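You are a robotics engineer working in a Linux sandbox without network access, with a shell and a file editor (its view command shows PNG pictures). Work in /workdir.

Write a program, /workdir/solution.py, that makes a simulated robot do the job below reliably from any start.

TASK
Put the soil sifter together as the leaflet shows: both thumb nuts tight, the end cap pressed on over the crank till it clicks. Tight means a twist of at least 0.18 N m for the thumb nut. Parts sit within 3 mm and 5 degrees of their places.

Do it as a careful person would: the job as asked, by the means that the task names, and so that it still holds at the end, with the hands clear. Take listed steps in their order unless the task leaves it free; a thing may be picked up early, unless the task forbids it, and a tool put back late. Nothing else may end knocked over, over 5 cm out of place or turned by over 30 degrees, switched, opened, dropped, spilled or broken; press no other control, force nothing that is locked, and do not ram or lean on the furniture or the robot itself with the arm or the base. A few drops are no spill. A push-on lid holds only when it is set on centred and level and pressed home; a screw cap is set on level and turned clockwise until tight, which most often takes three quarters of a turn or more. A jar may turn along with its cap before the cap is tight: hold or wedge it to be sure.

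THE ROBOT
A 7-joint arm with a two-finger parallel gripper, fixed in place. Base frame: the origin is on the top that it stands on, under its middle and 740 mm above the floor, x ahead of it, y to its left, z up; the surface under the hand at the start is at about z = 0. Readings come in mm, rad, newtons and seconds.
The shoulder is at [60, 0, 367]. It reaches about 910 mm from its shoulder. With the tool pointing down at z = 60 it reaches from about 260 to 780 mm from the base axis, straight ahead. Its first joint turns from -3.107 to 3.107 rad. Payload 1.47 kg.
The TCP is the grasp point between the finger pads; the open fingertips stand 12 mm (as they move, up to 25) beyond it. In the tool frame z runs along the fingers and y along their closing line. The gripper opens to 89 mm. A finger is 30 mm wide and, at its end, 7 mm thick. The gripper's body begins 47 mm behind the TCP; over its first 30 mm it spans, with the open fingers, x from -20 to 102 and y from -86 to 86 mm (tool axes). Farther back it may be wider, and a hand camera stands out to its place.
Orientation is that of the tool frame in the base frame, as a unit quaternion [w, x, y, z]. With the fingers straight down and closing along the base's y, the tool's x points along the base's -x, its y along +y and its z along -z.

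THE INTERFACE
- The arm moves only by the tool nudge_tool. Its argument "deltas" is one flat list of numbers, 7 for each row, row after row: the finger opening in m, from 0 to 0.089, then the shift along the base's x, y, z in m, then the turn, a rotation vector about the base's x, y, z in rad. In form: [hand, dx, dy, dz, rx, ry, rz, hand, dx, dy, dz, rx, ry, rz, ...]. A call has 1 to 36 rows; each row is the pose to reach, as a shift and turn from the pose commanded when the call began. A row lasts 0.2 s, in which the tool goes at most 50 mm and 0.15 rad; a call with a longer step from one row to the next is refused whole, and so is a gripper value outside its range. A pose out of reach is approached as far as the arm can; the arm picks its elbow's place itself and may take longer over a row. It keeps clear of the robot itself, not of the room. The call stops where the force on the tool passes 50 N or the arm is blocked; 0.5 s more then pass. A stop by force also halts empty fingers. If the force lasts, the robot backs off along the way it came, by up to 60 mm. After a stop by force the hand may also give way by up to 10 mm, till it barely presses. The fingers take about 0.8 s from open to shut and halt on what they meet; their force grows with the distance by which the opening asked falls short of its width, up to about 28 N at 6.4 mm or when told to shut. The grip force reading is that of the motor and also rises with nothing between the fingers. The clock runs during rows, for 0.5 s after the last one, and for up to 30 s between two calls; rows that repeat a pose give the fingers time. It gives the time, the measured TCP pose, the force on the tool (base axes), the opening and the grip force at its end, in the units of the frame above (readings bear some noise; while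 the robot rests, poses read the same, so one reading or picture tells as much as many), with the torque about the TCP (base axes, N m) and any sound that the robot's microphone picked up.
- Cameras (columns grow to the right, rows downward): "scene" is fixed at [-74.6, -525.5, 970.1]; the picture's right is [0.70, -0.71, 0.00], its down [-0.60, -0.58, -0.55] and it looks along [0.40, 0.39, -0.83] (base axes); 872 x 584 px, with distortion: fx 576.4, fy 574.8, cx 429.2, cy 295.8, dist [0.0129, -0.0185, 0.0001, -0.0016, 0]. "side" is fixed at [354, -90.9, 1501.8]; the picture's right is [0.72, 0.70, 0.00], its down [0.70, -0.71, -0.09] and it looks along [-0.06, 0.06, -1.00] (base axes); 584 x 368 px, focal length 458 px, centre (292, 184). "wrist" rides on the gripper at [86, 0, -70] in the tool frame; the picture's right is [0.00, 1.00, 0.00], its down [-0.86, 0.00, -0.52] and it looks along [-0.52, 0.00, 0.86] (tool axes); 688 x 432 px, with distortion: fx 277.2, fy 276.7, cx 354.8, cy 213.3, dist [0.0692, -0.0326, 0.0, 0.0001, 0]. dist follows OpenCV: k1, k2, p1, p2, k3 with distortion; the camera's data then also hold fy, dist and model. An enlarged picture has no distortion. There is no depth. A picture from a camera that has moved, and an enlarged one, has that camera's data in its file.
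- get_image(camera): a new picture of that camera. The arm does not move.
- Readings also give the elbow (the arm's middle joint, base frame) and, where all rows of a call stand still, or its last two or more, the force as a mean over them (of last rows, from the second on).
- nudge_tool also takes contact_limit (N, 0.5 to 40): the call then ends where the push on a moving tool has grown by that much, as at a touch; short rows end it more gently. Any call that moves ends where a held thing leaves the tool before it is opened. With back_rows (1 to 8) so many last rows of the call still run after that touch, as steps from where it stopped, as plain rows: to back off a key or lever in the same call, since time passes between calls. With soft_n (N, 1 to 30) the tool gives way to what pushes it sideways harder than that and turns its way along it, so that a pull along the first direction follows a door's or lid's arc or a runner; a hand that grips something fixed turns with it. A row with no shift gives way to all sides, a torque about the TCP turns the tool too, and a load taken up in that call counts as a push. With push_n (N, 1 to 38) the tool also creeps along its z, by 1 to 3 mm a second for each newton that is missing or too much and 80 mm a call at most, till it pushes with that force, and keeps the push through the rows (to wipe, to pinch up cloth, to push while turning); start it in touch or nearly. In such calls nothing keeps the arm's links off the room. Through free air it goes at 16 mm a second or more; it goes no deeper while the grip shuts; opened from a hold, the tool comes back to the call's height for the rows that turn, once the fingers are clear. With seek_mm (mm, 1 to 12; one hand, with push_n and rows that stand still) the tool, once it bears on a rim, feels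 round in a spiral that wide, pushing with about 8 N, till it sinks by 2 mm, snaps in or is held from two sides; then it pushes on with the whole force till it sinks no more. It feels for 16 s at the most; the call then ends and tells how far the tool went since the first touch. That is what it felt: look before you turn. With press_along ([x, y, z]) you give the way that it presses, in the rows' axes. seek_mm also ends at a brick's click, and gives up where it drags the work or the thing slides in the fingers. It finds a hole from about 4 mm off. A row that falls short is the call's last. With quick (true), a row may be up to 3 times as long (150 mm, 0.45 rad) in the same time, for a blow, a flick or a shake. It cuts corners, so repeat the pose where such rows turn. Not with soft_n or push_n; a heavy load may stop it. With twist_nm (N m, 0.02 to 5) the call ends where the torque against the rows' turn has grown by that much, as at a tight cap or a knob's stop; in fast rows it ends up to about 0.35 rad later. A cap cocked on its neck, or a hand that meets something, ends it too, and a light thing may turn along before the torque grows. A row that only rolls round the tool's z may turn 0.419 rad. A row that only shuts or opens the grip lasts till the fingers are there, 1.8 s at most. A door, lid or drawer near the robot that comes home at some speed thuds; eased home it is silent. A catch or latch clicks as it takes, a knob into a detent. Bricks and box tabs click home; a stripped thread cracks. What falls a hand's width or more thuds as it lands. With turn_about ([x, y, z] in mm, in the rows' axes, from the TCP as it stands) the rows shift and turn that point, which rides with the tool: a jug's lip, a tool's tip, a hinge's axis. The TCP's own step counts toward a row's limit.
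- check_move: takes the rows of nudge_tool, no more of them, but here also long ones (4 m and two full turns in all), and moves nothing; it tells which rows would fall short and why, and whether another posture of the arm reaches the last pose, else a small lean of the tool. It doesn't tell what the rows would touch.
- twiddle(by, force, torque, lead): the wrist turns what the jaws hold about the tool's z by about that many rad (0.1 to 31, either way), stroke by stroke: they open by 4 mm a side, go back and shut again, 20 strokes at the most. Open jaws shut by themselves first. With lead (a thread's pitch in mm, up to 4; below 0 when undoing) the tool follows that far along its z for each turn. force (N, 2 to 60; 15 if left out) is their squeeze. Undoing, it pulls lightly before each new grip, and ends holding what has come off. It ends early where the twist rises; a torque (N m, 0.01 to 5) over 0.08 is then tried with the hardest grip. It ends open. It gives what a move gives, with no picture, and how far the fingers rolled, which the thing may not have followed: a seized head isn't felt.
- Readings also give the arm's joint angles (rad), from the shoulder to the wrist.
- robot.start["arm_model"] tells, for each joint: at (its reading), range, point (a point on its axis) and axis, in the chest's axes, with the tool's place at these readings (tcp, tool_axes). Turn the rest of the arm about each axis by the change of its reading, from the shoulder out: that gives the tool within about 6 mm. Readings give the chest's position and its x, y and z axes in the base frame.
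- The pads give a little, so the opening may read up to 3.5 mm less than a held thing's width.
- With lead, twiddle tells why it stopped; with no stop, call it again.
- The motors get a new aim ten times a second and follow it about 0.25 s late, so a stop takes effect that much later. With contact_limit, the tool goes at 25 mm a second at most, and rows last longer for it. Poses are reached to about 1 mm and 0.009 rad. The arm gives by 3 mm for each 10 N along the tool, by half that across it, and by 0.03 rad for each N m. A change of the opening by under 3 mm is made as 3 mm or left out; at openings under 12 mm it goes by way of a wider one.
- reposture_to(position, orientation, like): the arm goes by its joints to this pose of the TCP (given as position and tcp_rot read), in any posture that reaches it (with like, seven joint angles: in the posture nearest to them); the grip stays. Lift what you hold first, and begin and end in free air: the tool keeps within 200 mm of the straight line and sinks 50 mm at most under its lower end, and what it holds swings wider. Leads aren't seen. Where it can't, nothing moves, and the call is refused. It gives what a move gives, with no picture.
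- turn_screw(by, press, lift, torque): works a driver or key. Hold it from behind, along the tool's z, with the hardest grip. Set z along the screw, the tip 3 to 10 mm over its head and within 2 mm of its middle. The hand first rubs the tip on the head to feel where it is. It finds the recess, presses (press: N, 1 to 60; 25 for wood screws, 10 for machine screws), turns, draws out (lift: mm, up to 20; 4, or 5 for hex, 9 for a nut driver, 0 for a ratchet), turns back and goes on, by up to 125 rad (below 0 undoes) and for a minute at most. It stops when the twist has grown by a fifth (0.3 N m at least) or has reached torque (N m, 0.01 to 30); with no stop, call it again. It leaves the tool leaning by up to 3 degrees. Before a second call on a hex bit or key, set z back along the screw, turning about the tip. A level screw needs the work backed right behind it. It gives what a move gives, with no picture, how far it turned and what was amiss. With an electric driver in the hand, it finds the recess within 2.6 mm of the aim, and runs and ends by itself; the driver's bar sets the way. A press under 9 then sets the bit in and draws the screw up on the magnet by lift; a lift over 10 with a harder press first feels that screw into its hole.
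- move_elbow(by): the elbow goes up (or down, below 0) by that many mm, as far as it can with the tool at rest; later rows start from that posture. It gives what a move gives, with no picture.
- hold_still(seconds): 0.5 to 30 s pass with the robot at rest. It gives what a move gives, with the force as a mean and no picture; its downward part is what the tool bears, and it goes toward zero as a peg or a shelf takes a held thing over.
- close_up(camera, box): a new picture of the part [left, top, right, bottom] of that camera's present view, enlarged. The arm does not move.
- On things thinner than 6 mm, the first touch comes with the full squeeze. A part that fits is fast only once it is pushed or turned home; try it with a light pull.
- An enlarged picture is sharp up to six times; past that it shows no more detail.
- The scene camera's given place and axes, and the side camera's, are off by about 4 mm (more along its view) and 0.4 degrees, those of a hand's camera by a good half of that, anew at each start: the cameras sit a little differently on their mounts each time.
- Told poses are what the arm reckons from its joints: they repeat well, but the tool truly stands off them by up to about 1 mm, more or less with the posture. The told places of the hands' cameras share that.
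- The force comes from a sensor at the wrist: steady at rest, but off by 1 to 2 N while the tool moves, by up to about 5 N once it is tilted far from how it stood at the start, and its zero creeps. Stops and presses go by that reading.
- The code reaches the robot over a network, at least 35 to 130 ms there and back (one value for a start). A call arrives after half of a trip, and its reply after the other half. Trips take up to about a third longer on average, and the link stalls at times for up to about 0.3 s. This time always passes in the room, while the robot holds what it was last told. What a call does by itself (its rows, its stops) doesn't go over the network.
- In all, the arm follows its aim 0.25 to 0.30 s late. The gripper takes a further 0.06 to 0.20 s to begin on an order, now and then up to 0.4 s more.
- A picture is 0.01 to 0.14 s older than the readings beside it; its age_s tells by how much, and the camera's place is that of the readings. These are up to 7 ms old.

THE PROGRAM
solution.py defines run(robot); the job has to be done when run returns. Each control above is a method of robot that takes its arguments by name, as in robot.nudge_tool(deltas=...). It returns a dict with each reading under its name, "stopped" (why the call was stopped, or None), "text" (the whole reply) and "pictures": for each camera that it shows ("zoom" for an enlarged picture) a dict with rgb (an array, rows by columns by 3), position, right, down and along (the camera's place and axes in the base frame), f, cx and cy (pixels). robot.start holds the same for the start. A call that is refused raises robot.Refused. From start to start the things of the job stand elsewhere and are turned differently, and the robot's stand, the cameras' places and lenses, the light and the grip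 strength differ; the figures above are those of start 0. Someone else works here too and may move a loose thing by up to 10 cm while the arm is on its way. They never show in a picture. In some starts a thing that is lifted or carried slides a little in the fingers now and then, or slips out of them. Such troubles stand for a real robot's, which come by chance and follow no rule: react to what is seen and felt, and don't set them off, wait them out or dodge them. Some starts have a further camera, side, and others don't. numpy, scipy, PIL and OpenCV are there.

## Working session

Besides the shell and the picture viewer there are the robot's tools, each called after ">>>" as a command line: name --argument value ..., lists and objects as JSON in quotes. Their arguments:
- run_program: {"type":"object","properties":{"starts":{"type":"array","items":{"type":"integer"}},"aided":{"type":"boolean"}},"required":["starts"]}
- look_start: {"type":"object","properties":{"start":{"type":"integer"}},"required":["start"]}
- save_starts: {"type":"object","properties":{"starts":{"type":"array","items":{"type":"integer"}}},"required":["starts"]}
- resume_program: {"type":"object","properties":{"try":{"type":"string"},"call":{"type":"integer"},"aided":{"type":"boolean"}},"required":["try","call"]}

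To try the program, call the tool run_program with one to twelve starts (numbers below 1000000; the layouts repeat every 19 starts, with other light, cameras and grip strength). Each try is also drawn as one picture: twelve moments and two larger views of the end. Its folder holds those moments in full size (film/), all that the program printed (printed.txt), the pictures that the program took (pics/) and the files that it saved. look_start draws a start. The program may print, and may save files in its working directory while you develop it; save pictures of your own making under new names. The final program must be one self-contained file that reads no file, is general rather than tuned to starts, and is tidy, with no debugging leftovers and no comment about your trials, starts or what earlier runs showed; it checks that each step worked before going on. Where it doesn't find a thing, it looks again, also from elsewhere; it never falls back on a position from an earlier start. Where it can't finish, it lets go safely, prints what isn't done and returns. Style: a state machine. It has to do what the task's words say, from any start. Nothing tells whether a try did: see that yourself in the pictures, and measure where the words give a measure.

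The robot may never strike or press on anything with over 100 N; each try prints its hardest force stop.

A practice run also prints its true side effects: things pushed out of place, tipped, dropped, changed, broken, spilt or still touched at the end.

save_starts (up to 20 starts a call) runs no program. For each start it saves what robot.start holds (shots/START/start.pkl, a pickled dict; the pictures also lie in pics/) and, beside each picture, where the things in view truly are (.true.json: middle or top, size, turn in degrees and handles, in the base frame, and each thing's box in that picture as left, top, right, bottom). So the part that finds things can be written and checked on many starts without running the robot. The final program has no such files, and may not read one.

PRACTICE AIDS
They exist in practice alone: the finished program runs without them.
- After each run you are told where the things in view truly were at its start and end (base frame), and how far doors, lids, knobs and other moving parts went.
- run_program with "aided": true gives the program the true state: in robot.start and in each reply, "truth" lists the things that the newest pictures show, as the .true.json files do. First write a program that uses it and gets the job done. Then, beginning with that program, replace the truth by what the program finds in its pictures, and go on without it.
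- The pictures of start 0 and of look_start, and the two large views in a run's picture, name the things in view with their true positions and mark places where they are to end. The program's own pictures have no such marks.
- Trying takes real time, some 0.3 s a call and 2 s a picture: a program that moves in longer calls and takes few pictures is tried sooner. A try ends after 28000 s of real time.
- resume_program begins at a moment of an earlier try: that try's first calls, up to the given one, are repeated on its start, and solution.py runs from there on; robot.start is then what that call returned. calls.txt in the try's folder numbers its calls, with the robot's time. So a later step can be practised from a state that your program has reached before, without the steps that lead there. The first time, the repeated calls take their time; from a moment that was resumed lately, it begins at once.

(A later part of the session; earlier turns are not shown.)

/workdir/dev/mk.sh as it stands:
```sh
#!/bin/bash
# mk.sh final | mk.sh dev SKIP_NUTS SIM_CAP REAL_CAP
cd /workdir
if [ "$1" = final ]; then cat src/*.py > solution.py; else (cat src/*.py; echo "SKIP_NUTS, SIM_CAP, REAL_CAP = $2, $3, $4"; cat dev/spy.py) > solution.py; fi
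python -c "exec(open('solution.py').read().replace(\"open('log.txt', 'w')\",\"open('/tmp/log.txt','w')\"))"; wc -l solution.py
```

```bash
cd /workdir && cat dev/spy.py; cat src/d_arm.py
```

```text
# ======== development only
def _install():
    import pickle, time, traceback, sys
    np.set_printoptions(precision=2, suppress=True, linewidth=200)
    G = globals(); T0 = time.time()
    NAMES = {'sifter stand': STAND, 'sifter drum': DRUM, 'blue mesh': MESH, 'red paddle': PADDLE, 'green bridge': BRIDGE, 'crank': CRANK, 'thumb nut': NUT, 'yellow end cap': CAP}
    MIDS = {STAND: (0, 0, 68), DRUM: (0, 0, 26), MESH: (0, 0, 10), PADDLE: (0, 0, 43), BRIDGE: (0, 0, 5), CRANK: (28, 0, 24), NUT: (0, 0, 8), CAP: (0, 0, 8)}
    S = dict(t=0, truth=[], n=0, depth=0, pics=0, job=None, calls=0)
    out = open('log.txt', 'w')
    def say(*a):
        print(f"[{S['t']:6.1f} #{S['calls']}]", *a, file=out, flush=True)
    G['say'] = say
    class Spy:
        def __init__(s, r): s.r = r; s.start = r.start; s.Refused = r.Refused
        def __getattr__(s, k):
            def f(**a):
                if S['t'] > SIM_CAP or time.time() - T0 > REAL_CAP: raise RuntimeError('dev cap')
                try: r = getattr(s.r, k)(**a)
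                except s.Refused as e:
                    say('   REFUSED', k, str(e)[:30], np.round(a.get('like', 0), 2)); raise
                S['t'] = r.get('t', S['t']); S['calls'] += 1
                if k == 'close_up': S['truth'] = r.get('truth', []); S['pics'] += 1
                if k == 'nudge_tool' and (r['stopped'] or r.get('heard') or S.get('verbose')):
                    say('     nudge', np.array(a['deltas'][-6:-3]) * 1000, np.array(a['deltas'][-3:]), 'pos', r['position'], 'F', r.get('mean force', r['ft_force']), 'Tz', r['wrist_torque'][2], 'open', r['opening'], (r['stopped'] or '')[:40 if 'limit' not in (r['stopped'] or '') else 99], r.get('heard', ''))
                elif r.get('stopped') or r.get('heard'): say('     ', k, r['position'], r['stopped'], r.get('heard', ''))
                if k == 'nudge_tool' and 'out of reach' in r['text']: say('     SHORT', r['position'], r['joint angles'])
                return r
            return f
    def kind_of(shape):
        return next((k for k in MIDS if k.shape is shape), None)
    def versus(kind, P):
        c = apply(P, MIDS[kind]); ts = [t for t in S['truth'] if NAMES.get(t['name']) is kind]
        txt = f"at {c.round(1)} yaw {math.degrees(heading(P[:3,0])):.1f} tilt {math.degrees(tilt(P)):.1f}"
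        if ts:
            t = min(ts, key=lambda t: norm(c - t['centre'])); txt += f" | err {(c - t['centre']).round(1)} true yaw {t['yaw']} tilt {t['tilt']}"
        return txt
    def draw(tag, views, shapes, others=None):
        for v in views:
            im = v.rgb[:, :, ::-1].copy()
            for sh in shapes:
                for u, w in v.project(v.outline(sh, others or Shape(), 500)[0]): cv2.circle(im, (int(u * 16), int(w * 16)), 12, (255, 0, 255), -1, cv2.LINE_AA, 4)
            S['n'] += 1; cv2.putText(im, f"{S['n']} {tag}", (4, 16), 0, 0.55, (0, 255, 255), 1, cv2.LINE_AA)
            cv2.imwrite(f"v{S['n']:03d}.jpg", im, [1, 85])
        return S['n']
    def wrap_fn(owner, name, after):
        f = G[name] if owner is None else getattr(owner, name)
        def g(*a, **k):
            t0 = time.process_time(); S['depth'] += 1
            try: r = f(*a, **k)
            finally: S['depth'] -= 1
            after(r, time.process_time() - t0, *a, **k); return r
        G.__setitem__(name, g) if owner is None else setattr(owner, name, g)
    def a_locate(r, dt, kind, views, tries, others=None):
        n = draw(f'{kind.name} {r[1]:.2f}', views if len(views) < 4 else [], [kind.shape.moved(r[0])], others)
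        say(f'  locate {kind.name} v{n} score {r[1]:.2f} {dt:.1f}s', versus(kind, r[0]))
    def a_fit(r, dt, shape, place, views, *a, **k):
        S['last'] = r; S.setdefault('fits', []).append(r)
        kind = kind_of(shape)
        if S['depth'] == 0 and kind is not None:
            n = draw(f'{kind.name} {r[1]:.2f}', views, [shape.moved(r[0])], a[2] if len(a) > 2 else None)
            say(f'  fit {kind.name} v{n} score {r[1]:.2f} moved {(r[0][:3,3]-place[:3,3]).round(1)}', versus(kind, r[0]))
    wrap_fn(None, 'fit', a_fit); wrap_fn(None, 'locate', a_locate)
    wrap_fn(None, 'guesses', lambda r, dt, kind, views, cast, middle, half, *a: say(f'  guess {kind.name} half {half:.0f} contrast {r[0][0]:.2f} at {apply(r[0][1], kind.middle).round(0)} {dt:.1f}s'))
    wrap_fn(None, 'tumbled_guesses', lambda r, dt, kind, *a: say(f'  tumbled {kind.name} {r[0][0]:.2f} at {apply(r[0][1], kind.middle).round(0)} {dt:.1f}s'))
    f0 = Job.regard_load
    def regard(self, *a, **k):
        before = self.grasp.tool.copy(); S['depth'] += 1; S['fits'] = []; view = None
        try:
            view = f0(self, *a, **k); return view
        finally:
            S['depth'] -= 1; P = self.held(); d = inverse(self.grasp.tool) @ before
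            if S['fits']:
                sc = max(r[1] for r in S['fits']); n = 0
                if view is not None:
                    hand = view.hand; view.hand = finger_shape(self.arm.opening).moved(view.tool); n = draw(f'held {sc:.2f}', [view], [self.part.kind.shape.moved(P)]); view.hand = hand
                say(f"  held v{n} score {S['fits'][0][1]:.2f}/{sc:.2f} slid {apply(d, (0,0,16)).round(1) - (0,0,16)} {np.degrees(turn_vector(d[:3,:3])).round(1)}", versus(self.part.kind, P))
    Job.regard_load = regard
    f5 = Scout.track_sitting
    def sitting(self, part, views, free=0.3):
        S['depth'] += 1; before = part.sits
        try: sc = f5(self, part, views, free)
        finally: S['depth'] -= 1
        P = self.bench.stand @ part.sits; n = draw(f'{part.kind.name} {sc:.2f}', views, [part.kind.shape.moved(P)], self.bench.screens(P[:3, 3], part))
        say(f'  fit {part.kind.name} v{n} score {sc:.2f} moved {(part.sits[:3,3]-before[:3,3]).round(1)}', versus(part.kind, P)); return sc
    Scout.track_sitting = sitting
    f6 = Scout.track_stand
    def tstand(self, views):
        S['depth'] += 1; before = self.bench.stand; S['fits'] = []
        try: ok = f6(self, views)
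        finally: S['depth'] -= 1
        P = self.bench.stand; n = draw('stand', views[-1:], [STAND.shape.moved(P)])
        say(f"  fit stand v{n} score {'/'.join(f'{r[1]:.2f}' for r in S['fits'])} n{len(views)} moved {(P[:3,3]-before[:3,3]).round(1)}", versus(STAND, P)); return ok
    Scout.track_stand = tstand
    f7 = Job.regrip
    def regrip(self, tool, sidestep):
        f = self.arm.force; r = f7(self, tool, sidestep)
        say('    regrip', 'F end', f, 'side', sidestep[:2], 'pos', self.arm.tool[:3, 3], 'F shut', self.arm.force); return r
    Job.regrip = regrip
    f1 = Job.final_twist
    def twist(self, zero):
        S['verbose'] = True; say('  final twist, zero', zero); r = f1(self, zero); S['verbose'] = False; say('  ->', r); return r
    Job.final_twist = twist
    if SKIP_NUTS:
        def quick_nut(self):
            self.part.seat = shift(z=7) @ self.part.seat; return self.release
        Job.tighten = quick_nut
    f2 = Job.feel_down
    def feel(self, aim, beyond):
        try: return f2(self, aim, beyond)
        finally: say('  felt down: off', (self.held()[:3, 3] - aim[:3, 3]).round(1))
    Job.feel_down = feel
    f3 = Holds.grasps
    def grasps(self):
        t0 = time.process_time()
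        for g, slide in f3(self):
            T = self.part.place @ g.tool
            say(f'  grasp direct {g.direct} w {g.width} open {g.opening} lean {math.degrees(angle_between(T[:3,2],-Z)):.0f} cam {T[:3,0].round(2)} at {T[:3,3].round(0)} slide {slide} {time.process_time()-t0:.1f}s')
            yield g, slide
    Holds.grasps = grasps
    f4 = Arm.travel
    def travel(self, planner, goal, visits=()):
        t0 = time.process_time(); r = f4(self, planner, goal, visits)
        if not r or time.process_time() - t0 > 3: say(f'  travel {r} to {goal[:3,3].round(0)} {time.process_time()-t0:.1f}s')
        return r
    Arm.travel = travel
    for name in 'survey take_stock find pick set_down insert tighten press release check recover give_up finish straighten review'.split():
        if hasattr(Job, name):
            def mk(f, name):
                def g(self):
                    say(name.upper(), self.part.kind.name if self.part else '', 'q', self.arm.q.round(1), f'real {time.time()-T0:.0f}'); S['job'] = self; S['verbose'] = name in ('straighten',)
                    try: r = f(self)
                    except (ValueError, IndexError):
                        traceback.print_exc(file=out); print('EXC', traceback.format_exc()[-300:]); raise
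                    except Setback as e:
                        say('SETBACK', e); print(f"{S['t']:.0f} setback:", e); raise
                    if name in ('straighten', 'check') and self.part.kind in (CAP, CRANK):
                        if name == 'check': self.eye.shoot(apply(self.bench.stand, STAND.middle + 40 * Z), STAND.radius)
                        say('  TRUTH', ' '.join(f"{t['name'].split()[-1]} {[int(c) for c in t['centre']]} y{t['yaw']:.0f} t{t['tilt']}" for t in S['truth'] if NAMES.get(t['name']) in (STAND, DRUM, PADDLE, BRIDGE, CRANK, CAP)), 'drum', self.bench.parts[0].sits[:2, 3].round(1))
                    if name == 'check': say('  sits', (self.part.sits[:3, 3] - self.part.seat[:3, 3]).round(1), f'tilt {math.degrees(tilt(self.part.sits)):.1f}')
                    return r
                return g
            setattr(Job, name, mk(getattr(Job, name), name))
    run0 = run
    def run1(robot):
        try: run0(Spy(robot))
        except Exception:
            traceback.print_exc(file=out); out.flush(); print(traceback.format_exc()[-(600 if 'dev cap' not in traceback.format_exc()[-30:] else 22):])
    G['run'] = run1
_install()


# ---------------------------------------------------------------- the robot's own shape

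SHOULDER = np.array([60.0, 0.0, 367.0])
UPPER_ARM = np.array([52.5, 0.0, 293.0])
FOREARM = np.array([-77.5, 0.0, 342.5])
WRIST_TO_TCP = np.array([-76.0, 0.0, 246.8])
FLANGE = np.diag([-1.0, -1.0, 1.0])
JOINT_LOW = np.array([-3.054, -2.024, -3.054, -0.052, -3.054, -1.658, -3.054])
JOINT_HIGH = np.array([3.054, 2.059, 3.054, 3.159, 3.054, 3.106, 3.054])
PEDESTAL = [box((-142, 142), (-134, 218), (62, 100)), tube(0, 110, (0, 62)), tube(0, 36, (100, 1300), -106, 171)]
COLUMN = [tube(0, 64, (100, 300), 60), tube(0, 92, (270, 430), 60)]
TABLE = box((-3000, 3000), (-3000, 3000), (-500, 0))
FULL_OPENING = 89.0
PAD_HALF = 15.5


def fingertip(opening):
    """How far the fingertips stand beyond the TCP."""
    return math.sqrt(55 ** 2 - ((opening - 18) / 2) ** 2) - 30.6


def lattice(xs, ys, zs, radius=0.0):
    return [(x, y, z, radius) for x in xs for y in ys for z in zs]


@functools.lru_cache(64)
def finger_balls(opening):
    tip, balls = fingertip(opening), []
    for side in (-1, 1):
        inner = side * opening / 2
        balls += lattice(np.linspace(-PAD_HALF, PAD_HALF, 8), (inner, inner + 7.5 * side), tip - np.linspace(0, 41, 10))
        balls += lattice((-5, 0, 5), (inner + 10 * side,), tip - np.arange(13, 42, 5), 4.5)
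        balls += lattice((-7, 7), (inner + 7 * side,), (tip - 50,), 11)
    return np.array(balls)


@functools.lru_cache(64)
def palm_balls(opening):
    tip, balls = fingertip(opening), []
    knuckle = np.array([66 + 0.36 * (opening - 30), tip - 71 - 0.17 * (opening - 30)])
    for side in (-1, 1):
        for far in (np.array([opening / 2 + 12, tip - 46]), np.array([45, -88])):
            balls += [(0, side * y, z, 10) for y, z in np.linspace(knuckle - (7, 0), far, 4)]
    balls += lattice((-3, 16), np.linspace(-36, 36, 5), (-64,), 17)
    balls += lattice((3,), (-22, 0, 22), (-88, -112, -136), 38) + lattice((0,), (-10, 0), (-168,), 46)
    balls += lattice((-45,), (-8, 8), (-93, -111), 17)
    balls += [(93, 0, -84, 22), (72, 0, -102, 9), (60, 0, -111, 9), (48, 0, -120, 9)]
    return np.array(balls)


def hand_balls(opening):
    return np.vstack([finger_balls(opening), palm_balls(opening)])


def link_frames(q):
    upper = about_z(q[..., 0]) @ about_y(q[..., 1]) @ about_z(q[..., 2])
    fore = upper @ about_y(q[..., 3])
    wrist = fore @ about_z(q[..., 4]) @ about_y(q[..., 5])
    elbow_at = SHOULDER + upper @ UPPER_ARM
    return upper, fore, wrist, elbow_at, elbow_at + fore @ FOREARM


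def tool_pose(q):
    _, _, wrist, _, wrist_at = link_frames(q)
    return pose(wrist @ about_z(q[6]) @ FLANGE, wrist_at + wrist @ WRIST_TO_TCP)


def link_balls(q):
    """Balls round the elbow, the forearm and the wrist, for one posture or many."""
    upper, fore, wrist, elbow_at, wrist_at = link_frames(q)
    spots = [(elbow_at - 110 * upper[..., 2], 75), (elbow_at, 85), (elbow_at + fore @ (-77.5, 0, 90), 60),
             (elbow_at + fore @ (-77.5, 0, 170), 58), (elbow_at + fore @ (-77.5, 0, 255), 62), (wrist_at, 66),
             (wrist_at + wrist @ (-76, 0, 0), 56), (wrist_at + wrist @ (-76, 0, 50), 44)]
    return np.stack([np.concatenate([at, np.full(at.shape[:-1] + (1,), size)], -1) for at, size in spots], -2)


def postures(tool, margin=0.08):
    """All postures that reach a tool pose, sampled over the last joint."""
    q7 = np.linspace(JOINT_LOW[6], JOINT_HIGH[6], 120)
    wrist = tool[:3, :3] @ FLANGE @ about_z(-q7)
    span = tool[:3, 3] - wrist @ WRIST_TO_TCP - SHOULDER
    bend = ((span ** 2).sum(1) - UPPER_ARM @ UPPER_ARM - FOREARM @ FOREARM) / (2 * norm(UPPER_ARM) * norm(FOREARM))
    q4 = np.arccos(np.clip(bend, -1, 1)) + angle_between(UPPER_ARM, FOREARM)
    in_fore = about_y(-q4) @ UPPER_ARM + FOREARM
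    in_wrist = np.einsum("nji,nj->ni", wrist, span)
    sine = -in_wrist[:, 1] / in_fore[:, 0]
    real = (np.abs(bend) < 0.985) & (np.abs(sine) < 1)
    q7, q4, wrist, in_fore, in_wrist, sine = (a[real] for a in (q7, q4, wrist, in_fore, in_wrist, sine))
    found = []
    for q5 in (np.arcsin(sine), wrap(PI - np.arcsin(sine))):
        q6 = wrap(np.arctan2(in_fore[:, 0] * np.cos(q5), in_fore[:, 2]) - np.arctan2(in_wrist[:, 0], in_wrist[:, 2]))
        upper = wrist @ about_y(-q6) @ about_z(-q5) @ about_y(-q4)
        for sign in (1, -1):
            q1 = np.arctan2(sign * upper[:, 1, 2], sign * upper[:, 0, 2])
            q3 = np.arctan2(sign * upper[:, 2, 1], -sign * upper[:, 2, 0])
            found.append(np.stack([q1, sign * np.arccos(np.clip(upper[:, 2, 2], -1, 1)), q3, q4, q5, q6, q7], 1))
    found = np.concatenate(found)
    return found[joint_room(found) > margin]


def joint_room(q):
    return np.minimum(q - JOINT_LOW, JOINT_HIGH - q).min(-1)


def awkwardness(q):
    """Low for a high elbow, untwisted links, joints far from their ends, and a wrist far from the shoulder's housing."""
    _, _, wrist, elbow_at, wrist_at = link_frames(q)
    housing = SHOULDER + about_z(q[..., 0]) @ (-20, 60, 10)
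    near = np.min([np.linalg.norm(wrist_at + wrist @ at - housing, axis=-1) for at in ((0, 0, 0), (-76, 0, 0), (-76, 0, 127))], 0)
    room = np.minimum(q - JOINT_LOW, JOINT_HIGH - q)
    ends = (np.maximum(0, np.array([0.5, 0.5, 0.5, 0.25, 0.5, 0.4, 0.8]) - room) ** 2).sum(-1)
    twist = q[..., 2] ** 2 + q[..., 4] ** 2 + 16 * np.minimum(0, q[..., 1] + 0.6) ** 2
    return (660 - elbow_at[..., 2]) / 120 + 0.25 * twist + 10 * ends + np.maximum(0, 195 - near) / 10


def follow(q, goal):
    """The postures along a straight tool path from q, or None where a joint would meet its end."""
    begin, q, trail = tool_pose(q), np.array(q, float), []
    distance, angle = gap(begin, goal)
    for share in np.linspace(0, 1, 2 + int(max(distance / 30, angle / 0.2)))[1:]:
        aim = blend(begin, goal, share)
        for _ in range(10):
            upper, fore, wrist, elbow_at, wrist_at = link_frames(q)
            tcp = wrist_at + wrist @ WRIST_TO_TCP
            error = np.r_[(aim[:3, 3] - tcp) / 300, turn_vector(aim[:3, :3] @ (wrist @ about_z(q[6]) @ FLANGE).T)]
            if norm(error) < 2e-3:
                break
            axes = np.array([Z, about_z(q[0])[:, 1], upper[:, 2], upper[:, 1], fore[:, 2], wrist[:, 1], wrist[:, 2]])
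            levers = tcp - np.array([SHOULDER, SHOULDER, SHOULDER, elbow_at, wrist_at, wrist_at, tcp])
            jacobian = np.vstack([np.cross(axes, levers).T / 300, axes.T])
            step = jacobian.T @ np.linalg.solve(jacobian @ jacobian.T + 1e-4 * np.eye(6), error)
            q = q + step * min(1.0, 0.3 / np.abs(step).max())
        if norm(error) > 1e-2 or joint_room(q) < 0.03:
            return None
        trail.append(q)
    return np.array(trail)


def course(begin, goal, rise, bulge, laps):
    """Tool poses that lead up from begin, round the robot's column and down to goal."""
    def polar(tool):
        outward = tool[:3, 3] - SHOULDER
        return heading(outward), norm(outward[:2]), pose(about_z(-heading(outward)) @ tool[:3, :3])

    (from_angle, from_radius, from_rot), (to_angle, to_radius, to_rot) = polar(begin), polar(goal)
    heights = [begin[2, 3], goal[2, 3]] if rise is None else [max(begin[2, 3], goal[2, 3]) + rise] * 2
    swell = bulge * (330 - (from_radius + to_radius) / 2)
    twist = norm(turn_vector(to_rot[:3, :3] @ from_rot[:3, :3].T) + 2 * PI * laps * Z)
    length = abs(to_angle - from_angle) * 400 + abs(to_radius - from_radius) + 2 * abs(swell) + np.ptp(heights)
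    over = []
    for share in np.linspace(0, 1, 5 + int(max(length / 45, twist / 0.25))):
        angle = from_angle + share * (to_angle - from_angle)
        radius = from_radius + share * (to_radius - from_radius) + swell * math.sin(PI * share)
        at = SHOULDER * (1, 1, 0) + radius * direction(angle) + np.interp(share, (0, 1), heights) * Z
        over.append(pose(about_z(angle + 2 * PI * laps * share) @ blend(from_rot, to_rot, share)[:3, :3], at))

    def straight(a, b):
        return [blend(a, b, share) for share in np.linspace(0, 1, 2 + int(gap(a, b)[0] / 35))[1:]]

    return straight(begin, over[0]) + over[1:] + straight(over[-1], goal)


class Planner:
    """Finds postures and joint paths that keep the arm, the hand and its load off given solids."""

    def __init__(self, solids, opening=FULL_OPENING, load=None):
        self.solids, self.loaded = solids + PEDESTAL + COLUMN, load is not None
        self.balls = np.vstack([hand_balls(opening), load]) if self.loaded else hand_balls(opening)

    def hand_gap(self, tool):
        return float(clearance(carry(tool, self.balls), self.solids))

    def link_gap(self, q):
        return clearance(link_balls(q), self.solids)

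    def choices(self, tool):
        """The clear postures at a tool pose, and what each costs."""
        found = postures(tool)
        if not len(found):
            return found, np.zeros(0)
        room = self.link_gap(found)
        cost = awkwardness(found) + np.maximum(0, 40 - room) / 25
        good = (room > 6) & (cost < 12)
        return found[good], cost[good]

    def best(self, found, cost, visits):
        """The cheapest of some postures from which straight moves lead through the poses in visits."""
        tried = []
        for index in np.argsort(cost):
            if len(tried) > 5 or not np.isfinite(cost[index]):
                break
            if all(np.abs(found[index] - other).max() > 0.3 for other in tried):
                if self.reaches(found[index], visits):
                    return index
                tried.append(found[index])
        return None

    def reaches(self, q, visits):
        for tool in visits:
            trail = follow(q, tool)
            if trail is None or self.link_gap(trail).min() < 2:
                return False
            q = trail[-1]
        return True

    def effort(self, tool, visits=()):
        """How awkward the best posture at a tool pose is; infinite where there is none."""
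        found, cost = self.choices(tool)
        index = self.best(found, cost, visits)
        return math.inf if index is None else float(cost[index])

    def clear(self, tools, ends):
        """Whether the hand keeps its distance; near a tight end of the way it may be as tight."""
        for tool in sorted(tools, key=lambda tool: tool[2, 3]):
            need = min([20.0] + [room - 1.5 + 0.1 * gap(tool, end)[0] for end, room in ends])
            if self.hand_gap(tool) < need:
                return False
        return True

    def thread(self, q, tools, visits, ends, shunned):
        """The cheapest chain of postures through tool poses, and its cost; those like the shunned ones cost more.

        The wrist may flip over on the way, and an upright upper arm may spin about itself.
        """
        layers, links, total = [q[None]], [], np.zeros(1)
        for tool in tools:
            found, cost = self.choices(tool)
            cost = cost + 8 * (np.abs(found[:, None] - shunned)[..., :6].max(-1) < 0.45).any(-1)
            steps = np.abs(found[:, None] - layers[-1])
            flip = (found[:, 5, None] * layers[-1][:, 5] < 0) & (steps[..., :4].max(-1) < 0.9) & (self.hand_gap(tool) > 45)
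            sway = np.clip(3 * (np.abs(found[:, 1, None]) + np.abs(layers[-1][:, 1])), 0.35, 1)
            stride = np.maximum(sway * steps[..., [0, 2]].max(-1), steps[..., [1, 3, 4, 5, 6]].max(-1))
            toll = np.where(stride < 0.7, 0, np.where(flip, 1 + 2 * steps[..., 5], np.inf))
            ahead = total + toll + np.sqrt((steps ** 2).sum(-1))
            live = np.isfinite(ahead).any(1)
            if not live.any():
                return None, math.inf
            links.append(ahead[live].argmin(1))
            layers.append(found[live])
            total = ahead[live].min(1) + 0.04 * cost[live]
        weight = 2.5 if self.loaded else 5.0
        total = total + weight * (cost[live] - cost.min())
        index = self.best(layers[-1], total, visits)
        if index is None:
            return None, math.inf
        chain, price = [layers[-1][index]], total[index]
        for layer, link in zip(layers[-2::-1], links[::-1]):
            index = link[index]
            pieces = np.linspace(chain[-1], layer[index], 2 + int(np.abs(layer[index] - chain[-1]).max() / 0.7))
            if len(pieces) > 2 and not all(self.direct(a, b, ends) for a, b in zip(pieces, pieces[1:])):
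                return None, math.inf
            chain += list(pieces[1:])
        return chain[::-1], price

    def direct(self, a, b, ends):
        """Whether one move of the joints from a to b is clear and keeps near the straight line."""
        line = np.linspace(a, b, 3 + int(np.abs(b - a).max() / 0.07))
        tools = [tool_pose(q) for q in line]
        at = np.array([tool[:3, 3] for tool in tools])
        lean = np.array([math.acos(np.clip(-tool[2, 2], -1, 1)) for tool in tools])
        if (np.linalg.norm(at - np.linspace(at[0], at[-1], len(at)), axis=1).max() > 130
                or at[:, 2].min() < at[[0, -1], 2].min() - 30
                or lean.max() > lean[[0, -1]].max() + (0.2 if self.loaded else 0.6)):
            return False
        room = self.link_gap(line)
        return room.min() >= min(10.0, room[[0, -1]].min() - 2) and self.clear(tools[1:-1], ends)

    def shortened(self, chain, ends):
        way, index = [], 0
        while index < len(chain) - 1:
            ahead = len(chain) - 1
            while ahead > index + 1 and not self.direct(chain[index], chain[ahead], ends):
                ahead -= 1 + (ahead - index) // 6
            way.append(chain[ahead])
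            index = ahead
        return way

    def ways(self, q, goal, visits, shunned):
        """Yields clear ways to a tool pose, as lists of postures, the easiest first."""
        begin = tool_pose(q)
        ends = [(tool, self.hand_gap(tool)) for tool in (begin, goal)]
        found = []
        for toll, (rise, bulge) in enumerate(itertools.product((None, 0, 40, 90, 160, 250), (0, 1, 1.6))):
            for laps in (0, -1, 1):
                tools = course(begin, goal, rise, bulge, laps)
                if all(price > 0.25 * (len(tools) + toll) + 2 for price, _ in found) and self.clear(tools[:-1], ends):
                    chain, price = self.thread(q, tools, visits, ends, shunned)
                    if chain is not None:
                        found.append((price + 0.25 * toll, chain))
            found.sort(key=lambda way: way[0])
            while found and (found[0][0] < 7 + toll or toll == 17):
                yield self.shortened(found.pop(0)[1], ends)


class Arm:
    """The robot's controls, in poses rather than rows."""

    def __init__(self, robot):
        self.robot = robot
        self.grip = min(FULL_OPENING, robot.start["opening"])
        self.offset, self.heard, self.shunned = np.zeros(3), "", np.zeros((0, 7))
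        self.note(robot.start)

    def note(self, reading):
        self.tool, self.q = shift(*self.offset) @ reading_pose(reading), np.array(reading["joint angles"])
        self.opening, self.torque = reading["opening"], np.array(reading["wrist_torque"])
        self.force = np.array(reading.get("mean force", reading["ft_force"]))
        self.stopped, self.heard = reading["stopped"] or "", self.heard + str(reading.get("heard", ""))
        self.fell_short = "out of reach" in reading["text"]
        if self.fell_short:
            self.shunned = np.vstack([self.shunned, self.q])
        if "left the tool" in self.stopped:
            raise Setback("the part slipped from the fingers")

    def clicked(self):
        return "snap" in self.heard or "click" in self.heard

    def agree(self, tool):
        """Takes over the place of the tool that a picture tells, which differs a little from the reading."""
        self.offset = self.offset + tool[:3, 3] - self.tool[:3, 3]
        self.tool = pose(self.tool[:3, :3], tool[:3, 3])

    def rest(self, seconds=0.5):
        self.note(self.robot.hold_still(seconds=seconds))

    def rows(self, steps, **options):
        """Runs rows given as (shift, turn) from the commanded pose."""
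        deltas = [float(v) for move, roll in steps for v in (self.grip / 1000, *np.asarray(move) / 1000, *roll)]
        self.note(self.robot.nudge_tool(deltas=deltas, **options))

    def nudge(self, move=(0, 0, 0), roll=(0, 0, 0), pace=20.0, rest=0, whirl=0.12, **options):
        """Shifts and turns the tool from its commanded pose, by pace mm and whirl rad a row at the most."""
        move, roll = np.asarray(move, float), np.asarray(roll, float)
        count = max(1, math.ceil(norm(move) / pace), math.ceil(norm(roll) / whirl))
        while True:
            now = min(count, 36 - rest)
            shares = [min(i, now) / count for i in range(1, now + rest + 1)]
            self.rows([(move * s, roll * s) for s in shares], **options)
            if now == count or self.stopped or self.fell_short:
                return
            move, roll, count = move * (1 - now / count), roll * (1 - now / count), count - now

    def go(self, goal, **options):
        """A straight move to a pose."""
        self.nudge(goal[:3, 3] - self.tool[:3, 3], turn_vector(goal[:3, :3] @ self.tool[:3, :3].T), **options)

    def set_grip(self, opening):
        self.grip = float(np.clip(opening, 0, FULL_OPENING))
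        self.nudge()

    def reposture(self, q, halvings=3):
        """Moves the joints to a posture, in shorter steps if the robot refuses a long one."""
        tool = tool_pose(q)
        x, y, z, w = Rotation.from_matrix(tool[:3, :3]).as_quat().tolist()
        try:
            self.note(self.robot.reposture_to(position=tool[:3, 3].tolist(), orientation=[w, x, y, z], like=q.tolist()))
        except self.robot.Refused:
            if not halvings:
                self.shunned = np.vstack([self.shunned, q])
                raise
            self.reposture((self.q + q) / 2, halvings - 1)
            self.reposture(q, halvings - 1)
        if self.stopped:
            raise Setback("the arm was stopped on its way: " + self.stopped)

    def take_way(self, planner, goal, visits=()):
        for attempt in range(5):
            way = next(itertools.islice(planner.ways(self.q, goal, visits, self.shunned), attempt // 2, None), None)
            if way is None:
                break
            try:
                for q in way:
                    self.reposture(q)
                return True
            except self.robot.Refused:
                continue
        return False

    def take_line(self, planner, goal):
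        """Leaves a cramped posture by two straight moves, the first of them as level as the room allows."""
        begin = self.tool
        for climb in (0, 0.3, 0.7):
            bend = blend(begin, goal, 0.3)
            bend[2, 3] = blend(begin, goal, climb)[2, 3]
            line = [blend(a, b, share) for a, b in ((begin, bend), (bend, goal)) for share in np.linspace(0.1, 1, 10)]
            if planner.clear(line, [(begin, planner.hand_gap(begin))]):
                self.go(bend, pace=5, contact_limit=8)
                if not self.stopped:
                    self.go(goal, pace=5, contact_limit=8)
                return gap(self.tool, begin)[0] > 20
        return False

    def travel(self, planner, goal, visits=()):
        """Goes through free air to a tool pose from which those in visits are in reach; false if there is no way.

        Where no way leads there from here, the arm first brings the hand up to a handy distance.
        """
        if self.take_way(planner, goal, visits):
            return True
        hub = pose(self.tool[:3, :3], SHOULDER * (1, 1, 0) + 340 * direction(heading(self.tool[:3, 3] - SHOULDER)) + 300 * Z)
        if gap(hub, self.tool)[0] < 30 or planner.effort(goal, visits) == math.inf:
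            return False
        return (self.take_way(planner, hub) or self.take_line(planner, hub)) and self.take_way(planner, goal, visits)
```

```bash
cd /workdir && dev/mk.sh final && cp solution.py dev/final_041.py && grep -n "open(" solution.py
```

```text
2238 solution.py
```

>>> run_program --starts '[307,308,309,310,311,312,313,314,315,316,317,322]'

```text
start 307: the program ran to its end; ended at 1074 s after 651 calls; force stops 0; side effects: none; picture: runs/041_start307/film.png
truly, at the start (base frame, mm): sifter stand middle [432.0, 39.0, 68.0], turned -142.0 degrees; sifter drum middle [230.0, 121.0, 35.0], turned -45.0 degrees; blue mesh middle [305.0, 345.0, 19.0], turned -85.0 degrees; red paddle middle [663.0, -123.0, 52.0], turned -106.0 degrees; green bridge middle [583.0, -301.0, 26.0], turned -45.0 degrees; crank middle [847.0, -243.0, 30.0], turned -151.0 degrees; thumb nut middle [763.0, -71.0, 12.0], turned -7.0 degrees; thumb nut middle [677.0, -277.0, 17.0], turned 0.0 degrees; yellow end cap middle [707.0, -205.0, 17.0], turned -138.0 degrees; potted snake plant middle [260.0, 592.0, 289.0], turned 135.0 degrees; sifter leaflet middle [643.0, 196.0, 133.0], turned -45.0 degrees; left sifter parts board middle [237.0, 216.0, 5.0], turned -45.0 degrees
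truly, at the end (base frame, mm): sifter stand middle [431.0, 38.0, 68.0], turned -141.0 degrees; sifter drum middle [432.0, 38.0, 84.0], turned 158.0 degrees; blue mesh middle [432.0, 38.0, 81.0], turned -116.0 degrees; red paddle middle [431.0, 38.0, 121.0], turned -141.0 degrees; green bridge middle [431.0, 39.0, 123.0], turned 38.0 degrees; crank middle [450.0, 16.0, 160.0], turned -51.0 degrees; thumb nut middle [358.0, -20.0, 136.0], turned -55.0 degrees; thumb nut middle [505.0, 97.0, 136.0], turned 127.0 degrees; yellow end cap middle [432.0, 38.0, 163.0], turned 170.0 degrees; sifter leaflet middle [643.0, 196.0, 133.0], turned -46.0 degrees; left sifter parts board middle [237.0, 216.0, 5.0], turned -45.0 degrees
The sifter is put together: both nuts are tight and the cap has clicked on.

start 308: the program ran to its end; ended at 1020 s after 607 calls; force stops 0; side effects: none; picture: runs/041_start308/film.png
truly, at the start (base frame, mm): sifter stand middle [325.0, -119.0, 68.0], turned 74.0 degrees; sifter drum middle [248.0, 123.0, 35.0], turned -90.0 degrees; blue mesh middle [402.0, 257.0, 19.0], turned -90.0 degrees; red paddle middle [385.0, -422.0, 52.0], turned -17.0 degrees; green bridge middle [200.0, -425.0, 26.0], turned -90.0 degrees; crank middle [372.0, -533.0, 30.0], turned -14.0 degrees; thumb nut middle [487.0, -383.0, 13.0], turned 99.0 degrees; thumb nut middle [490.0, -428.0, 10.0], turned -69.0 degrees; yellow end cap middle [280.0, -500.0, 17.0], turned -90.0 degrees; sifter leaflet middle [590.0, -120.0, 133.0], turned -90.0 degrees; left sifter parts board middle [320.0, 185.0, 5.0], turned -90.0 degrees
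truly, at the end (base frame, mm): sifter stand middle [326.0, -120.0, 68.0], turned 73.0 degrees; sifter drum middle [325.0, -120.0, 84.0], turned -107.0 degrees; blue mesh middle [325.0, -120.0, 81.0], turned -71.0 degrees; red paddle middle [325.0, -120.0, 121.0], turned 74.0 degrees; green bridge middle [326.0, -120.0, 123.0], turned 74.0 degrees; crank middle [297.0, -111.0, 160.0], turned 164.0 degrees; thumb nut middle [353.0, -30.0, 136.0], turned 83.0 degrees; thumb nut middle [299.0, -210.0, 136.0], turned 160.0 degrees; yellow end cap middle [324.0, -120.0, 163.0], turned -83.0 degrees; sifter leaflet middle [590.0, -120.0, 133.0], turned -90.0 degrees; left sifter parts board middle [320.0, 185.0, 5.0], turned -90.0 degrees; right sifter parts board middle [320.0, -425.0, 19.0], turned -90.0 degrees
The sifter is put together: both nuts are tight and the cap has clicked on.

start 309: the program ran to its end; ended at 1287 s after 779 calls; force stops 0; side effects: none; picture: runs/041_start309/film.png
truly, at the start (base frame, mm): sifter stand middle [276.0, -92.0, 68.0], turned 89.0 degrees; sifter drum middle [233.0, 138.0, 35.0], turned -87.0 degrees; blue mesh middle [398.0, 303.0, 19.0], turned -170.0 degrees; red paddle middle [437.0, -406.0, 21.0], turned -40.0 degrees; green bridge middle [194.0, -380.0, 26.0], turned -88.0 degrees; crank middle [341.0, -474.0, 30.0], turned -162.0 degrees; thumb nut middle [298.0, -297.0, 17.0], turned -52.0 degrees; thumb nut middle [432.0, -481.0, 17.0], turned 156.0 degrees; yellow end cap middle [340.0, -356.0, 17.0], turned -81.0 degrees; right sifter parts board middle [313.0, -376.0, 19.0], turned -88.0 degrees
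truly, at the end (base frame, mm): sifter stand middle [276.0, -92.0, 68.0], turned 89.0 degrees; sifter drum middle [277.0, -92.0, 84.0], turned 89.0 degrees; blue mesh middle [277.0, -92.0, 81.0], turned 98.0 degrees; red paddle middle [277.0, -92.0, 121.0], turned 88.0 degrees; green bridge middle [276.0, -91.0, 123.0], turned -92.0 degrees; crank middle [306.0, -93.0, 160.0], turned -2.0 degrees; thumb nut middle [278.0, 2.0, 136.0], turned -36.0 degrees; thumb nut middle [274.0, -186.0, 136.0], turned -97.0 degrees; yellow end cap middle [277.0, -92.0, 163.0], turned -178.0 degrees; sifter leaflet middle [593.0, -60.0, 133.0], turned -90.0 degrees; right sifter parts board middle [313.0, -376.0, 19.0], turned -88.0 degrees; left sifter parts board middle [301.0, 204.0, 5.0], turned -87.0 degrees
truly, parts that move: brown carton back top flap turns from 90 (shut) to 0 (open) degrees: 0 at the start, 0 to 0 on the way, 0 at the end; brown carton back wall turns from 90 (shut) to 0 (open) degrees: 178 at the start, 178 to 178 on the way, 178 at the end; brown carton right top flap turns from 90 (shut) to 0 (open) degrees: -0 at the start, -0 to -0 on the way, -0 at the end; brown carton front top flap turns from 90 (shut) to 0 (open) degrees: 0 at the start, 0 to 0 on the way, 0 at the end
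The sifter is put together: both nuts are tight and the cap has clicked on.

start 310: the program ran to its end; ended at 1174 s after 678 calls; force stops 0; side effects: none; picture: runs/041_start310/film.png
truly, at the start (base frame, mm): sifter stand middle [266.0, -171.0, 68.0], turned 69.0 degrees; sifter drum middle [237.0, 72.0, 35.0], turned -86.0 degrees; blue mesh middle [432.0, 189.0, 19.0], turned 86.0 degrees; red paddle middle [430.0, -456.0, 52.0], turned 72.0 degrees; green bridge middle [200.0, -475.0, 26.0], turned -90.0 degrees; crank middle [435.0, -629.0, 25.0], turned 89.0 degrees; thumb nut middle [280.0, -385.0, 17.0], turned -90.0 degrees; thumb nut middle [345.0, -424.0, 17.0], turned 176.0 degrees; yellow end cap middle [337.0, -577.0, 17.0], turned 72.0 degrees; sifter leaflet middle [590.0, -170.0, 133.0], turned -90.0 degrees; left sifter parts board middle [304.0, 138.0, 5.0], turned -86.0 degrees
truly, at the end (base frame, mm): sifter stand middle [266.0, -171.0, 68.0], turned 70.0 degrees; sifter drum middle [264.0, -171.0, 84.0], turned 10.0 degrees; blue mesh middle [265.0, -171.0, 81.0], turned 174.0 degrees; red paddle middle [265.0, -171.0, 121.0], turned 67.0 degrees; green bridge middle [266.0, -171.0, 123.0], turned 69.0 degrees; crank middle [238.0, -159.0, 160.0], turned 157.0 degrees; thumb nut middle [298.0, -83.0, 136.0], turned 37.0 degrees; thumb nut middle [233.0, -259.0, 136.0], turned 6.0 degrees; yellow end cap middle [265.0, -171.0, 163.0], turned 130.0 degrees; sifter leaflet middle [590.0, -170.0, 133.0], turned -90.0 degrees; right sifter parts board middle [320.0, -475.0, 19.0], turned -90.0 degrees; left sifter parts board middle [304.0, 138.0, 5.0], turned -86.0 degrees
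The sifter is put together: both nuts are tight and the cap has clicked on.

start 311: the program ran to its end; ended at 947 s after 565 calls; force stops 0; side effects: none; picture: runs/041_start311/film.png
truly, at the start (base frame, mm): sifter stand middle [335.0, -116.0, 68.0], turned 83.0 degrees; sifter drum middle [222.0, 111.0, 35.0], turned -89.0 degrees; blue mesh middle [460.0, 230.0, 18.0], turned -118.0 degrees; red paddle middle [406.0, -412.0, 52.0], turned -16.0 degrees; green bridge middle [179.0, -407.0, 26.0], turned -92.0 degrees; crank middle [324.0, -487.0, 30.0], turned -173.0 degrees; thumb nut middle [311.0, -410.0, 17.0], turned 176.0 degrees; thumb nut middle [443.0, -567.0, 17.0], turned -4.0 degrees; yellow end cap middle [285.0, -542.0, 17.0], turned -34.0 degrees; right sifter parts board middle [299.0, -412.0, 19.0], turned -92.0 degrees
truly, at the end (base frame, mm): sifter stand middle [335.0, -116.0, 68.0], turned 83.0 degrees; sifter drum middle [333.0, -116.0, 84.0], turned 23.0 degrees; blue mesh middle [333.0, -117.0, 81.0], turned -45.0 degrees; red paddle middle [334.0, -116.0, 121.0], turned 83.0 degrees; green bridge middle [335.0, -117.0, 123.0], turned 83.0 degrees; crank middle [305.0, -113.0, 160.0], turned 173.0 degrees; thumb nut middle [346.0, -22.0, 136.0], turned -99.0 degrees; thumb nut middle [323.0, -209.0, 136.0], turned -130.0 degrees; yellow end cap middle [334.0, -116.0, 163.0], turned 16.0 degrees; sifter leaflet middle [593.0, -139.0, 133.0], turned -91.0 degrees; left sifter parts board middle [293.0, 173.0, 5.0], turned -89.0 degrees; right sifter parts board middle [299.0, -412.0, 19.0], turned -92.0 degrees
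The sifter is put together: both nuts are tight and the cap has clicked on.

start 312: the program ran to its end; ended at 1115 s after 661 calls; force stops 0; side effects: none; picture: runs/041_start312/film.png
truly, at the start (base frame, mm): sifter stand middle [318.0, -304.0, 68.0], turned -80.0 degrees; sifter drum middle [235.0, -67.0, 35.0], turned -90.0 degrees; blue mesh middle [438.0, 46.0, 19.0], turned -2.0 degrees; red paddle middle [360.0, -705.0, 52.0], turned -165.0 degrees; green bridge middle [200.0, -625.0, 26.0], turned -90.0 degrees; crank middle [339.0, -566.0, 30.0], turned -113.0 degrees; thumb nut middle [489.0, -657.0, 12.0], turned -124.0 degrees; thumb nut middle [280.0, -615.0, 17.0], turned -90.0 degrees; yellow end cap middle [286.0, -568.0, 17.0], turned -21.0 degrees
truly, at the end (base frame, mm): sifter stand middle [318.0, -304.0, 68.0], turned -81.0 degrees; sifter drum middle [318.0, -304.0, 84.0], turned 160.0 degrees; blue mesh middle [318.0, -304.0, 81.0], turned 39.0 degrees; red paddle middle [318.0, -304.0, 121.0], turned 100.0 degrees; green bridge middle [319.0, -304.0, 123.0], turned 99.0 degrees; crank middle [289.0, -310.0, 160.0], turned -170.0 degrees; thumb nut middle [303.0, -211.0, 136.0], turned 115.0 degrees; thumb nut middle [333.0, -397.0, 136.0], turned -52.0 degrees; yellow end cap middle [318.0, -304.0, 163.0], turned -85.0 degrees; sifter leaflet middle [590.0, -320.0, 133.0], turned -90.0 degrees; left sifter parts board middle [307.0, -5.0, 5.0], turned -90.0 degrees; right sifter parts board middle [320.0, -625.0, 19.0], turned -90.0 degrees
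truly, parts that move: brown carton right bottom flap turns from 90 (shut) to 0 (open) degrees: -0 at the start, -0 to -0 on the way, -0 at the end; brown carton right wall turns from 90 (shut) to 0 (open) degrees: 2 at the start, 2 to 2 on the way, 2 at the end; brown carton back bottom flap turns from 90 (shut) to 0 (open) degrees: 0 at the start, 0 to 0 on the way, 0 at the end
The sifter is put together: both nuts are tight and the cap has clicked on.

start 313: the program ran to its end; ended at 1107 s after 664 calls; force stops 0; side effects: none; picture: runs/041_start313/film.png
truly, at the start (base frame, mm): sifter stand middle [341.0, 81.0, 68.0], turned 158.0 degrees; sifter drum middle [238.0, 342.0, 35.0], turned -90.0 degrees; blue mesh middle [392.0, 476.0, 19.0], turned -90.0 degrees; red paddle middle [435.0, -192.0, 52.0], turned 166.0 degrees; green bridge middle [175.0, -210.0, 26.0], turned -89.0 degrees; crank middle [403.0, -310.0, 33.0], turned 116.0 degrees; thumb nut middle [291.0, -131.0, 17.0], turned 159.0 degrees; thumb nut middle [315.0, -288.0, 17.0], turned 49.0 degrees; yellow end cap middle [298.0, -221.0, 17.0], turned -142.0 degrees; sifter leaflet middle [590.0, 80.0, 133.0], turned -90.0 degrees; left sifter parts board middle [310.0, 404.0, 5.0], turned -90.0 degrees; potted snake plant middle [603.0, 635.0, 289.0], turned 90.0 degrees
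truly, at the end (base frame, mm): sifter stand middle [341.0, 80.0, 68.0], turned 157.0 degrees; sifter drum middle [341.0, 80.0, 84.0], turned -142.0 degrees; blue mesh middle [341.0, 79.0, 81.0], turned 12.0 degrees; red paddle middle [341.0, 79.0, 121.0], turned 158.0 degrees; green bridge middle [341.0, 80.0, 123.0], turned -23.0 degrees; crank middle [330.0, 52.0, 159.0], turned -112.0 degrees; thumb nut middle [255.0, 116.0, 136.0], turned -104.0 degrees; thumb nut middle [428.0, 44.0, 136.0], turned -144.0 degrees; yellow end cap middle [341.0, 79.0, 163.0], turned 99.0 degrees; sifter leaflet middle [590.0, 80.0, 133.0], turned -90.0 degrees; right sifter parts board middle [295.0, -207.0, 19.0], turned -89.0 degrees; left sifter parts board middle [310.0, 404.0, 5.0], turned -90.0 degrees
The sifter is put together: both nuts are tight and the cap has clicked on.

start 314: the program ran to its end; ended at 1053 s after 643 calls; force stops 0; side effects: none; picture: runs/041_start314/film.png
truly, at the start (base frame, mm): sifter stand middle [307.0, -213.0, 68.0], turned -89.0 degrees; sifter drum middle [230.0, 48.0, 35.0], turned -90.0 degrees; blue mesh middle [411.0, 125.0, 19.0], turned -87.0 degrees; red paddle middle [404.0, -493.0, 53.0], turned -91.0 degrees; green bridge middle [198.0, -555.0, 26.0], turned -91.0 degrees; crank middle [291.0, -587.0, 30.0], turned 52.0 degrees; thumb nut middle [276.0, -479.0, 17.0], turned 85.0 degrees; thumb nut middle [488.0, -497.0, 12.0], turned -20.0 degrees; yellow end cap middle [440.0, -680.0, 17.0], turned 31.0 degrees; sifter leaflet middle [590.0, -220.0, 133.0], turned -90.0 degrees; left sifter parts board middle [302.0, 110.0, 5.0], turned -90.0 degrees
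truly, at the end (base frame, mm): sifter stand middle [307.0, -212.0, 68.0], turned -89.0 degrees; sifter drum middle [306.0, -212.0, 84.0], turned -89.0 degrees; blue mesh middle [306.0, -213.0, 81.0], turned 91.0 degrees; red paddle middle [306.0, -212.0, 121.0], turned 92.0 degrees; green bridge middle [307.0, -212.0, 123.0], turned -89.0 degrees; crank middle [277.0, -213.0, 160.0], turned -178.0 degrees; thumb nut middle [305.0, -118.0, 136.0], turned 179.0 degrees; thumb nut middle [308.0, -306.0, 136.0], turned -121.0 degrees; yellow end cap middle [306.0, -212.0, 163.0], turned -65.0 degrees; sifter leaflet middle [590.0, -220.0, 133.0], turned -90.0 degrees; left sifter parts board middle [302.0, 110.0, 5.0], turned -90.0 degrees
The sifter is put together: both nuts are tight and the cap has clicked on.

start 315: the program ran to its end; ended at 1377 s after 903 calls; force stops 0; side effects: none; picture: runs/041_start315/film.png
truly, at the start (base frame, mm): sifter stand middle [361.0, -212.0, 68.0], turned -96.0 degrees; sifter drum middle [228.0, 32.0, 35.0], turned -92.0 degrees; blue mesh middle [455.0, 161.0, 19.0], turned -174.0 degrees; red paddle middle [301.0, -686.0, 13.0], turned 111.0 degrees; green bridge middle [176.0, -523.0, 26.0], turned -87.0 degrees; crank middle [489.0, -622.0, 16.0], turned 66.0 degrees; thumb nut middle [453.0, -476.0, 17.0], turned 150.0 degrees; thumb nut middle [286.0, -456.0, 17.0], turned 47.0 degrees; yellow end cap middle [312.0, -547.0, 17.0], turned 177.0 degrees; right sifter parts board middle [296.0, -516.0, 19.0], turned -87.0 degrees
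truly, at the end (base frame, mm): sifter stand middle [361.0, -212.0, 68.0], turned -97.0 degrees; sifter drum middle [359.0, -212.0, 84.0], turned 144.0 degrees; blue mesh middle [360.0, -212.0, 81.0], turned -102.0 degrees; red paddle middle [360.0, -212.0, 121.0], turned -96.0 degrees; green bridge middle [361.0, -212.0, 123.0], turned 84.0 degrees; crank middle [333.0, -209.0, 161.0], turned 174.0 degrees; thumb nut middle [350.0, -305.0, 136.0], turned 52.0 degrees; thumb nut middle [371.0, -118.0, 136.0], turned -74.0 degrees; yellow end cap middle [362.0, -212.0, 164.0], turned -83.0 degrees; sifter leaflet middle [595.0, -243.0, 133.0], turned -89.0 degrees; left sifter parts board middle [302.0, 91.0, 5.0], turned -92.0 degrees; right sifter parts board middle [296.0, -516.0, 19.0], turned -87.0 degrees
The sifter is put together: both nuts are tight and the cap has clicked on.

start 316: the program ran to its end; ended at 958 s after 573 calls; force stops 0; side effects: none; picture: runs/041_start316/film.png
truly, at the start (base frame, mm): sifter stand middle [332.0, -76.0, 68.0], turned 150.0 degrees; sifter drum middle [238.0, 177.0, 35.0], turned -91.0 degrees; blue mesh middle [428.0, 242.0, 19.0], turned -174.0 degrees; red paddle middle [394.0, -319.0, 53.0], turned -93.0 degrees; green bridge middle [185.0, -372.0, 26.0], turned -93.0 degrees; crank middle [348.0, -484.0, 30.0], turned -80.0 degrees; thumb nut middle [320.0, -344.0, 17.0], turned -47.0 degrees; thumb nut middle [294.0, -394.0, 17.0], turned 175.0 degrees; yellow end cap middle [492.0, -499.0, 8.0], turned -160.0 degrees; sifter leaflet middle [590.0, -70.0, 133.0], turned -90.0 degrees; left sifter parts board middle [312.0, 238.0, 5.0], turned -91.0 degrees
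truly, at the end (base frame, mm): sifter stand middle [331.0, -75.0, 68.0], turned 150.0 degrees; sifter drum middle [332.0, -74.0, 84.0], turned 31.0 degrees; blue mesh middle [332.0, -74.0, 81.0], turned -148.0 degrees; red paddle middle [333.0, -75.0, 121.0], turned -29.0 degrees; green bridge middle [332.0, -75.0, 123.0], turned -29.0 degrees; crank middle [347.0, -49.0, 160.0], turned 61.0 degrees; thumb nut middle [250.0, -29.0, 136.0], turned 30.0 degrees; thumb nut middle [413.0, -122.0, 136.0], turned 30.0 degrees; yellow end cap middle [333.0, -74.0, 163.0], turned -77.0 degrees; sifter leaflet middle [590.0, -70.0, 133.0], turned -90.0 degrees; right sifter parts board middle [305.0, -379.0, 19.0], turned -93.0 degrees; left sifter parts board middle [312.0, 238.0, 5.0], turned -91.0 degrees
The sifter is put together: both nuts are tight and the cap has clicked on.

start 317: the program ran to its end; ended at 982 s after 576 calls; force stops 0; side effects: none; picture: runs/041_start317/film.png
truly, at the start (base frame, mm): sifter stand middle [314.0, -164.0, 68.0], turned 89.0 degrees; sifter drum middle [248.0, 73.0, 35.0], turned -90.0 degrees; blue mesh middle [440.0, 146.0, 19.0], turned 163.0 degrees; red paddle middle [450.0, -639.0, 12.0], turned 7.0 degrees; green bridge middle [162.0, -483.0, 26.0], turned -82.0 degrees; crank middle [287.0, -393.0, 30.0], turned -95.0 degrees; thumb nut middle [306.0, -580.0, 17.0], turned -111.0 degrees; thumb nut middle [381.0, -396.0, 17.0], turned 144.0 degrees; yellow end cap middle [310.0, -454.0, 17.0], turned -80.0 degrees; sifter leaflet middle [595.0, -193.0, 133.0], turned -90.0 degrees; left sifter parts board middle [320.0, 135.0, 5.0], turned -90.0 degrees
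truly, at the end (base frame, mm): sifter stand middle [314.0, -164.0, 68.0], turned 89.0 degrees; sifter drum middle [313.0, -164.0, 84.0], turned 29.0 degrees; blue mesh middle [313.0, -164.0, 81.0], turned -93.0 degrees; red paddle middle [313.0, -164.0, 121.0], turned -90.0 degrees; green bridge middle [314.0, -164.0, 123.0], turned -90.0 degrees; crank middle [283.0, -163.0, 160.0], turned 180.0 degrees; thumb nut middle [315.0, -70.0, 136.0], turned -120.0 degrees; thumb nut middle [313.0, -258.0, 136.0], turned 58.0 degrees; yellow end cap middle [312.0, -164.0, 163.0], turned 5.0 degrees; sifter leaflet middle [595.0, -193.0, 133.0], turned -90.0 degrees; left sifter parts board middle [320.0, 135.0, 5.0], turned -90.0 degrees; right sifter parts board middle [281.0, -465.0, 19.0], turned -82.0 degrees
The sifter is put together: both nuts are tight and the cap has clicked on.

start 322: the program ran to its end; ended at 1092 s after 742 calls; force stops 0; side effects: none; picture: runs/041_start322/film.png
truly, at the start (base frame, mm): sifter stand middle [314.0, -59.0, 68.0], turned -16.0 degrees; sifter drum middle [210.0, 174.0, 35.0], turned -93.0 degrees; blue mesh middle [436.0, 254.0, 19.0], turned 110.0 degrees; red paddle middle [405.0, -310.0, 53.0], turned -90.0 degrees; green bridge middle [200.0, -375.0, 26.0], turned -90.0 degrees; crank middle [434.0, -509.0, 33.0], turned 116.0 degrees; thumb nut middle [470.0, -338.0, 17.0], turned -104.0 degrees; thumb nut middle [287.0, -288.0, 17.0], turned 67.0 degrees; yellow end cap middle [351.0, -367.0, 17.0], turned 9.0 degrees; sifter leaflet middle [590.0, -70.0, 133.0], turned -90.0 degrees; left sifter parts board middle [285.0, 232.0, 5.0], turned -93.0 degrees
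truly, at the end (base frame, mm): sifter stand middle [314.0, -58.0, 68.0], turned -16.0 degrees; sifter drum middle [314.0, -60.0, 84.0], turned 104.0 degrees; blue mesh middle [315.0, -60.0, 81.0], turned 77.0 degrees; red paddle middle [314.0, -60.0, 121.0], turned -16.0 degrees; green bridge middle [314.0, -59.0, 123.0], turned -16.0 degrees; crank middle [306.0, -89.0, 159.0], turned -106.0 degrees; thumb nut middle [404.0, -84.0, 136.0], turned -20.0 degrees; thumb nut middle [224.0, -32.0, 136.0], turned 66.0 degrees; yellow end cap middle [314.0, -61.0, 163.0], turned 95.0 degrees; sifter leaflet middle [590.0, -70.0, 133.0], turned -90.0 degrees; left sifter parts board middle [285.0, 232.0, 5.0], turned -93.0 degrees; right sifter parts board middle [320.0, -375.0, 19.0], turned -90.0 degrees
The sifter is put together: both nuts are tight and the cap has clicked on.
```

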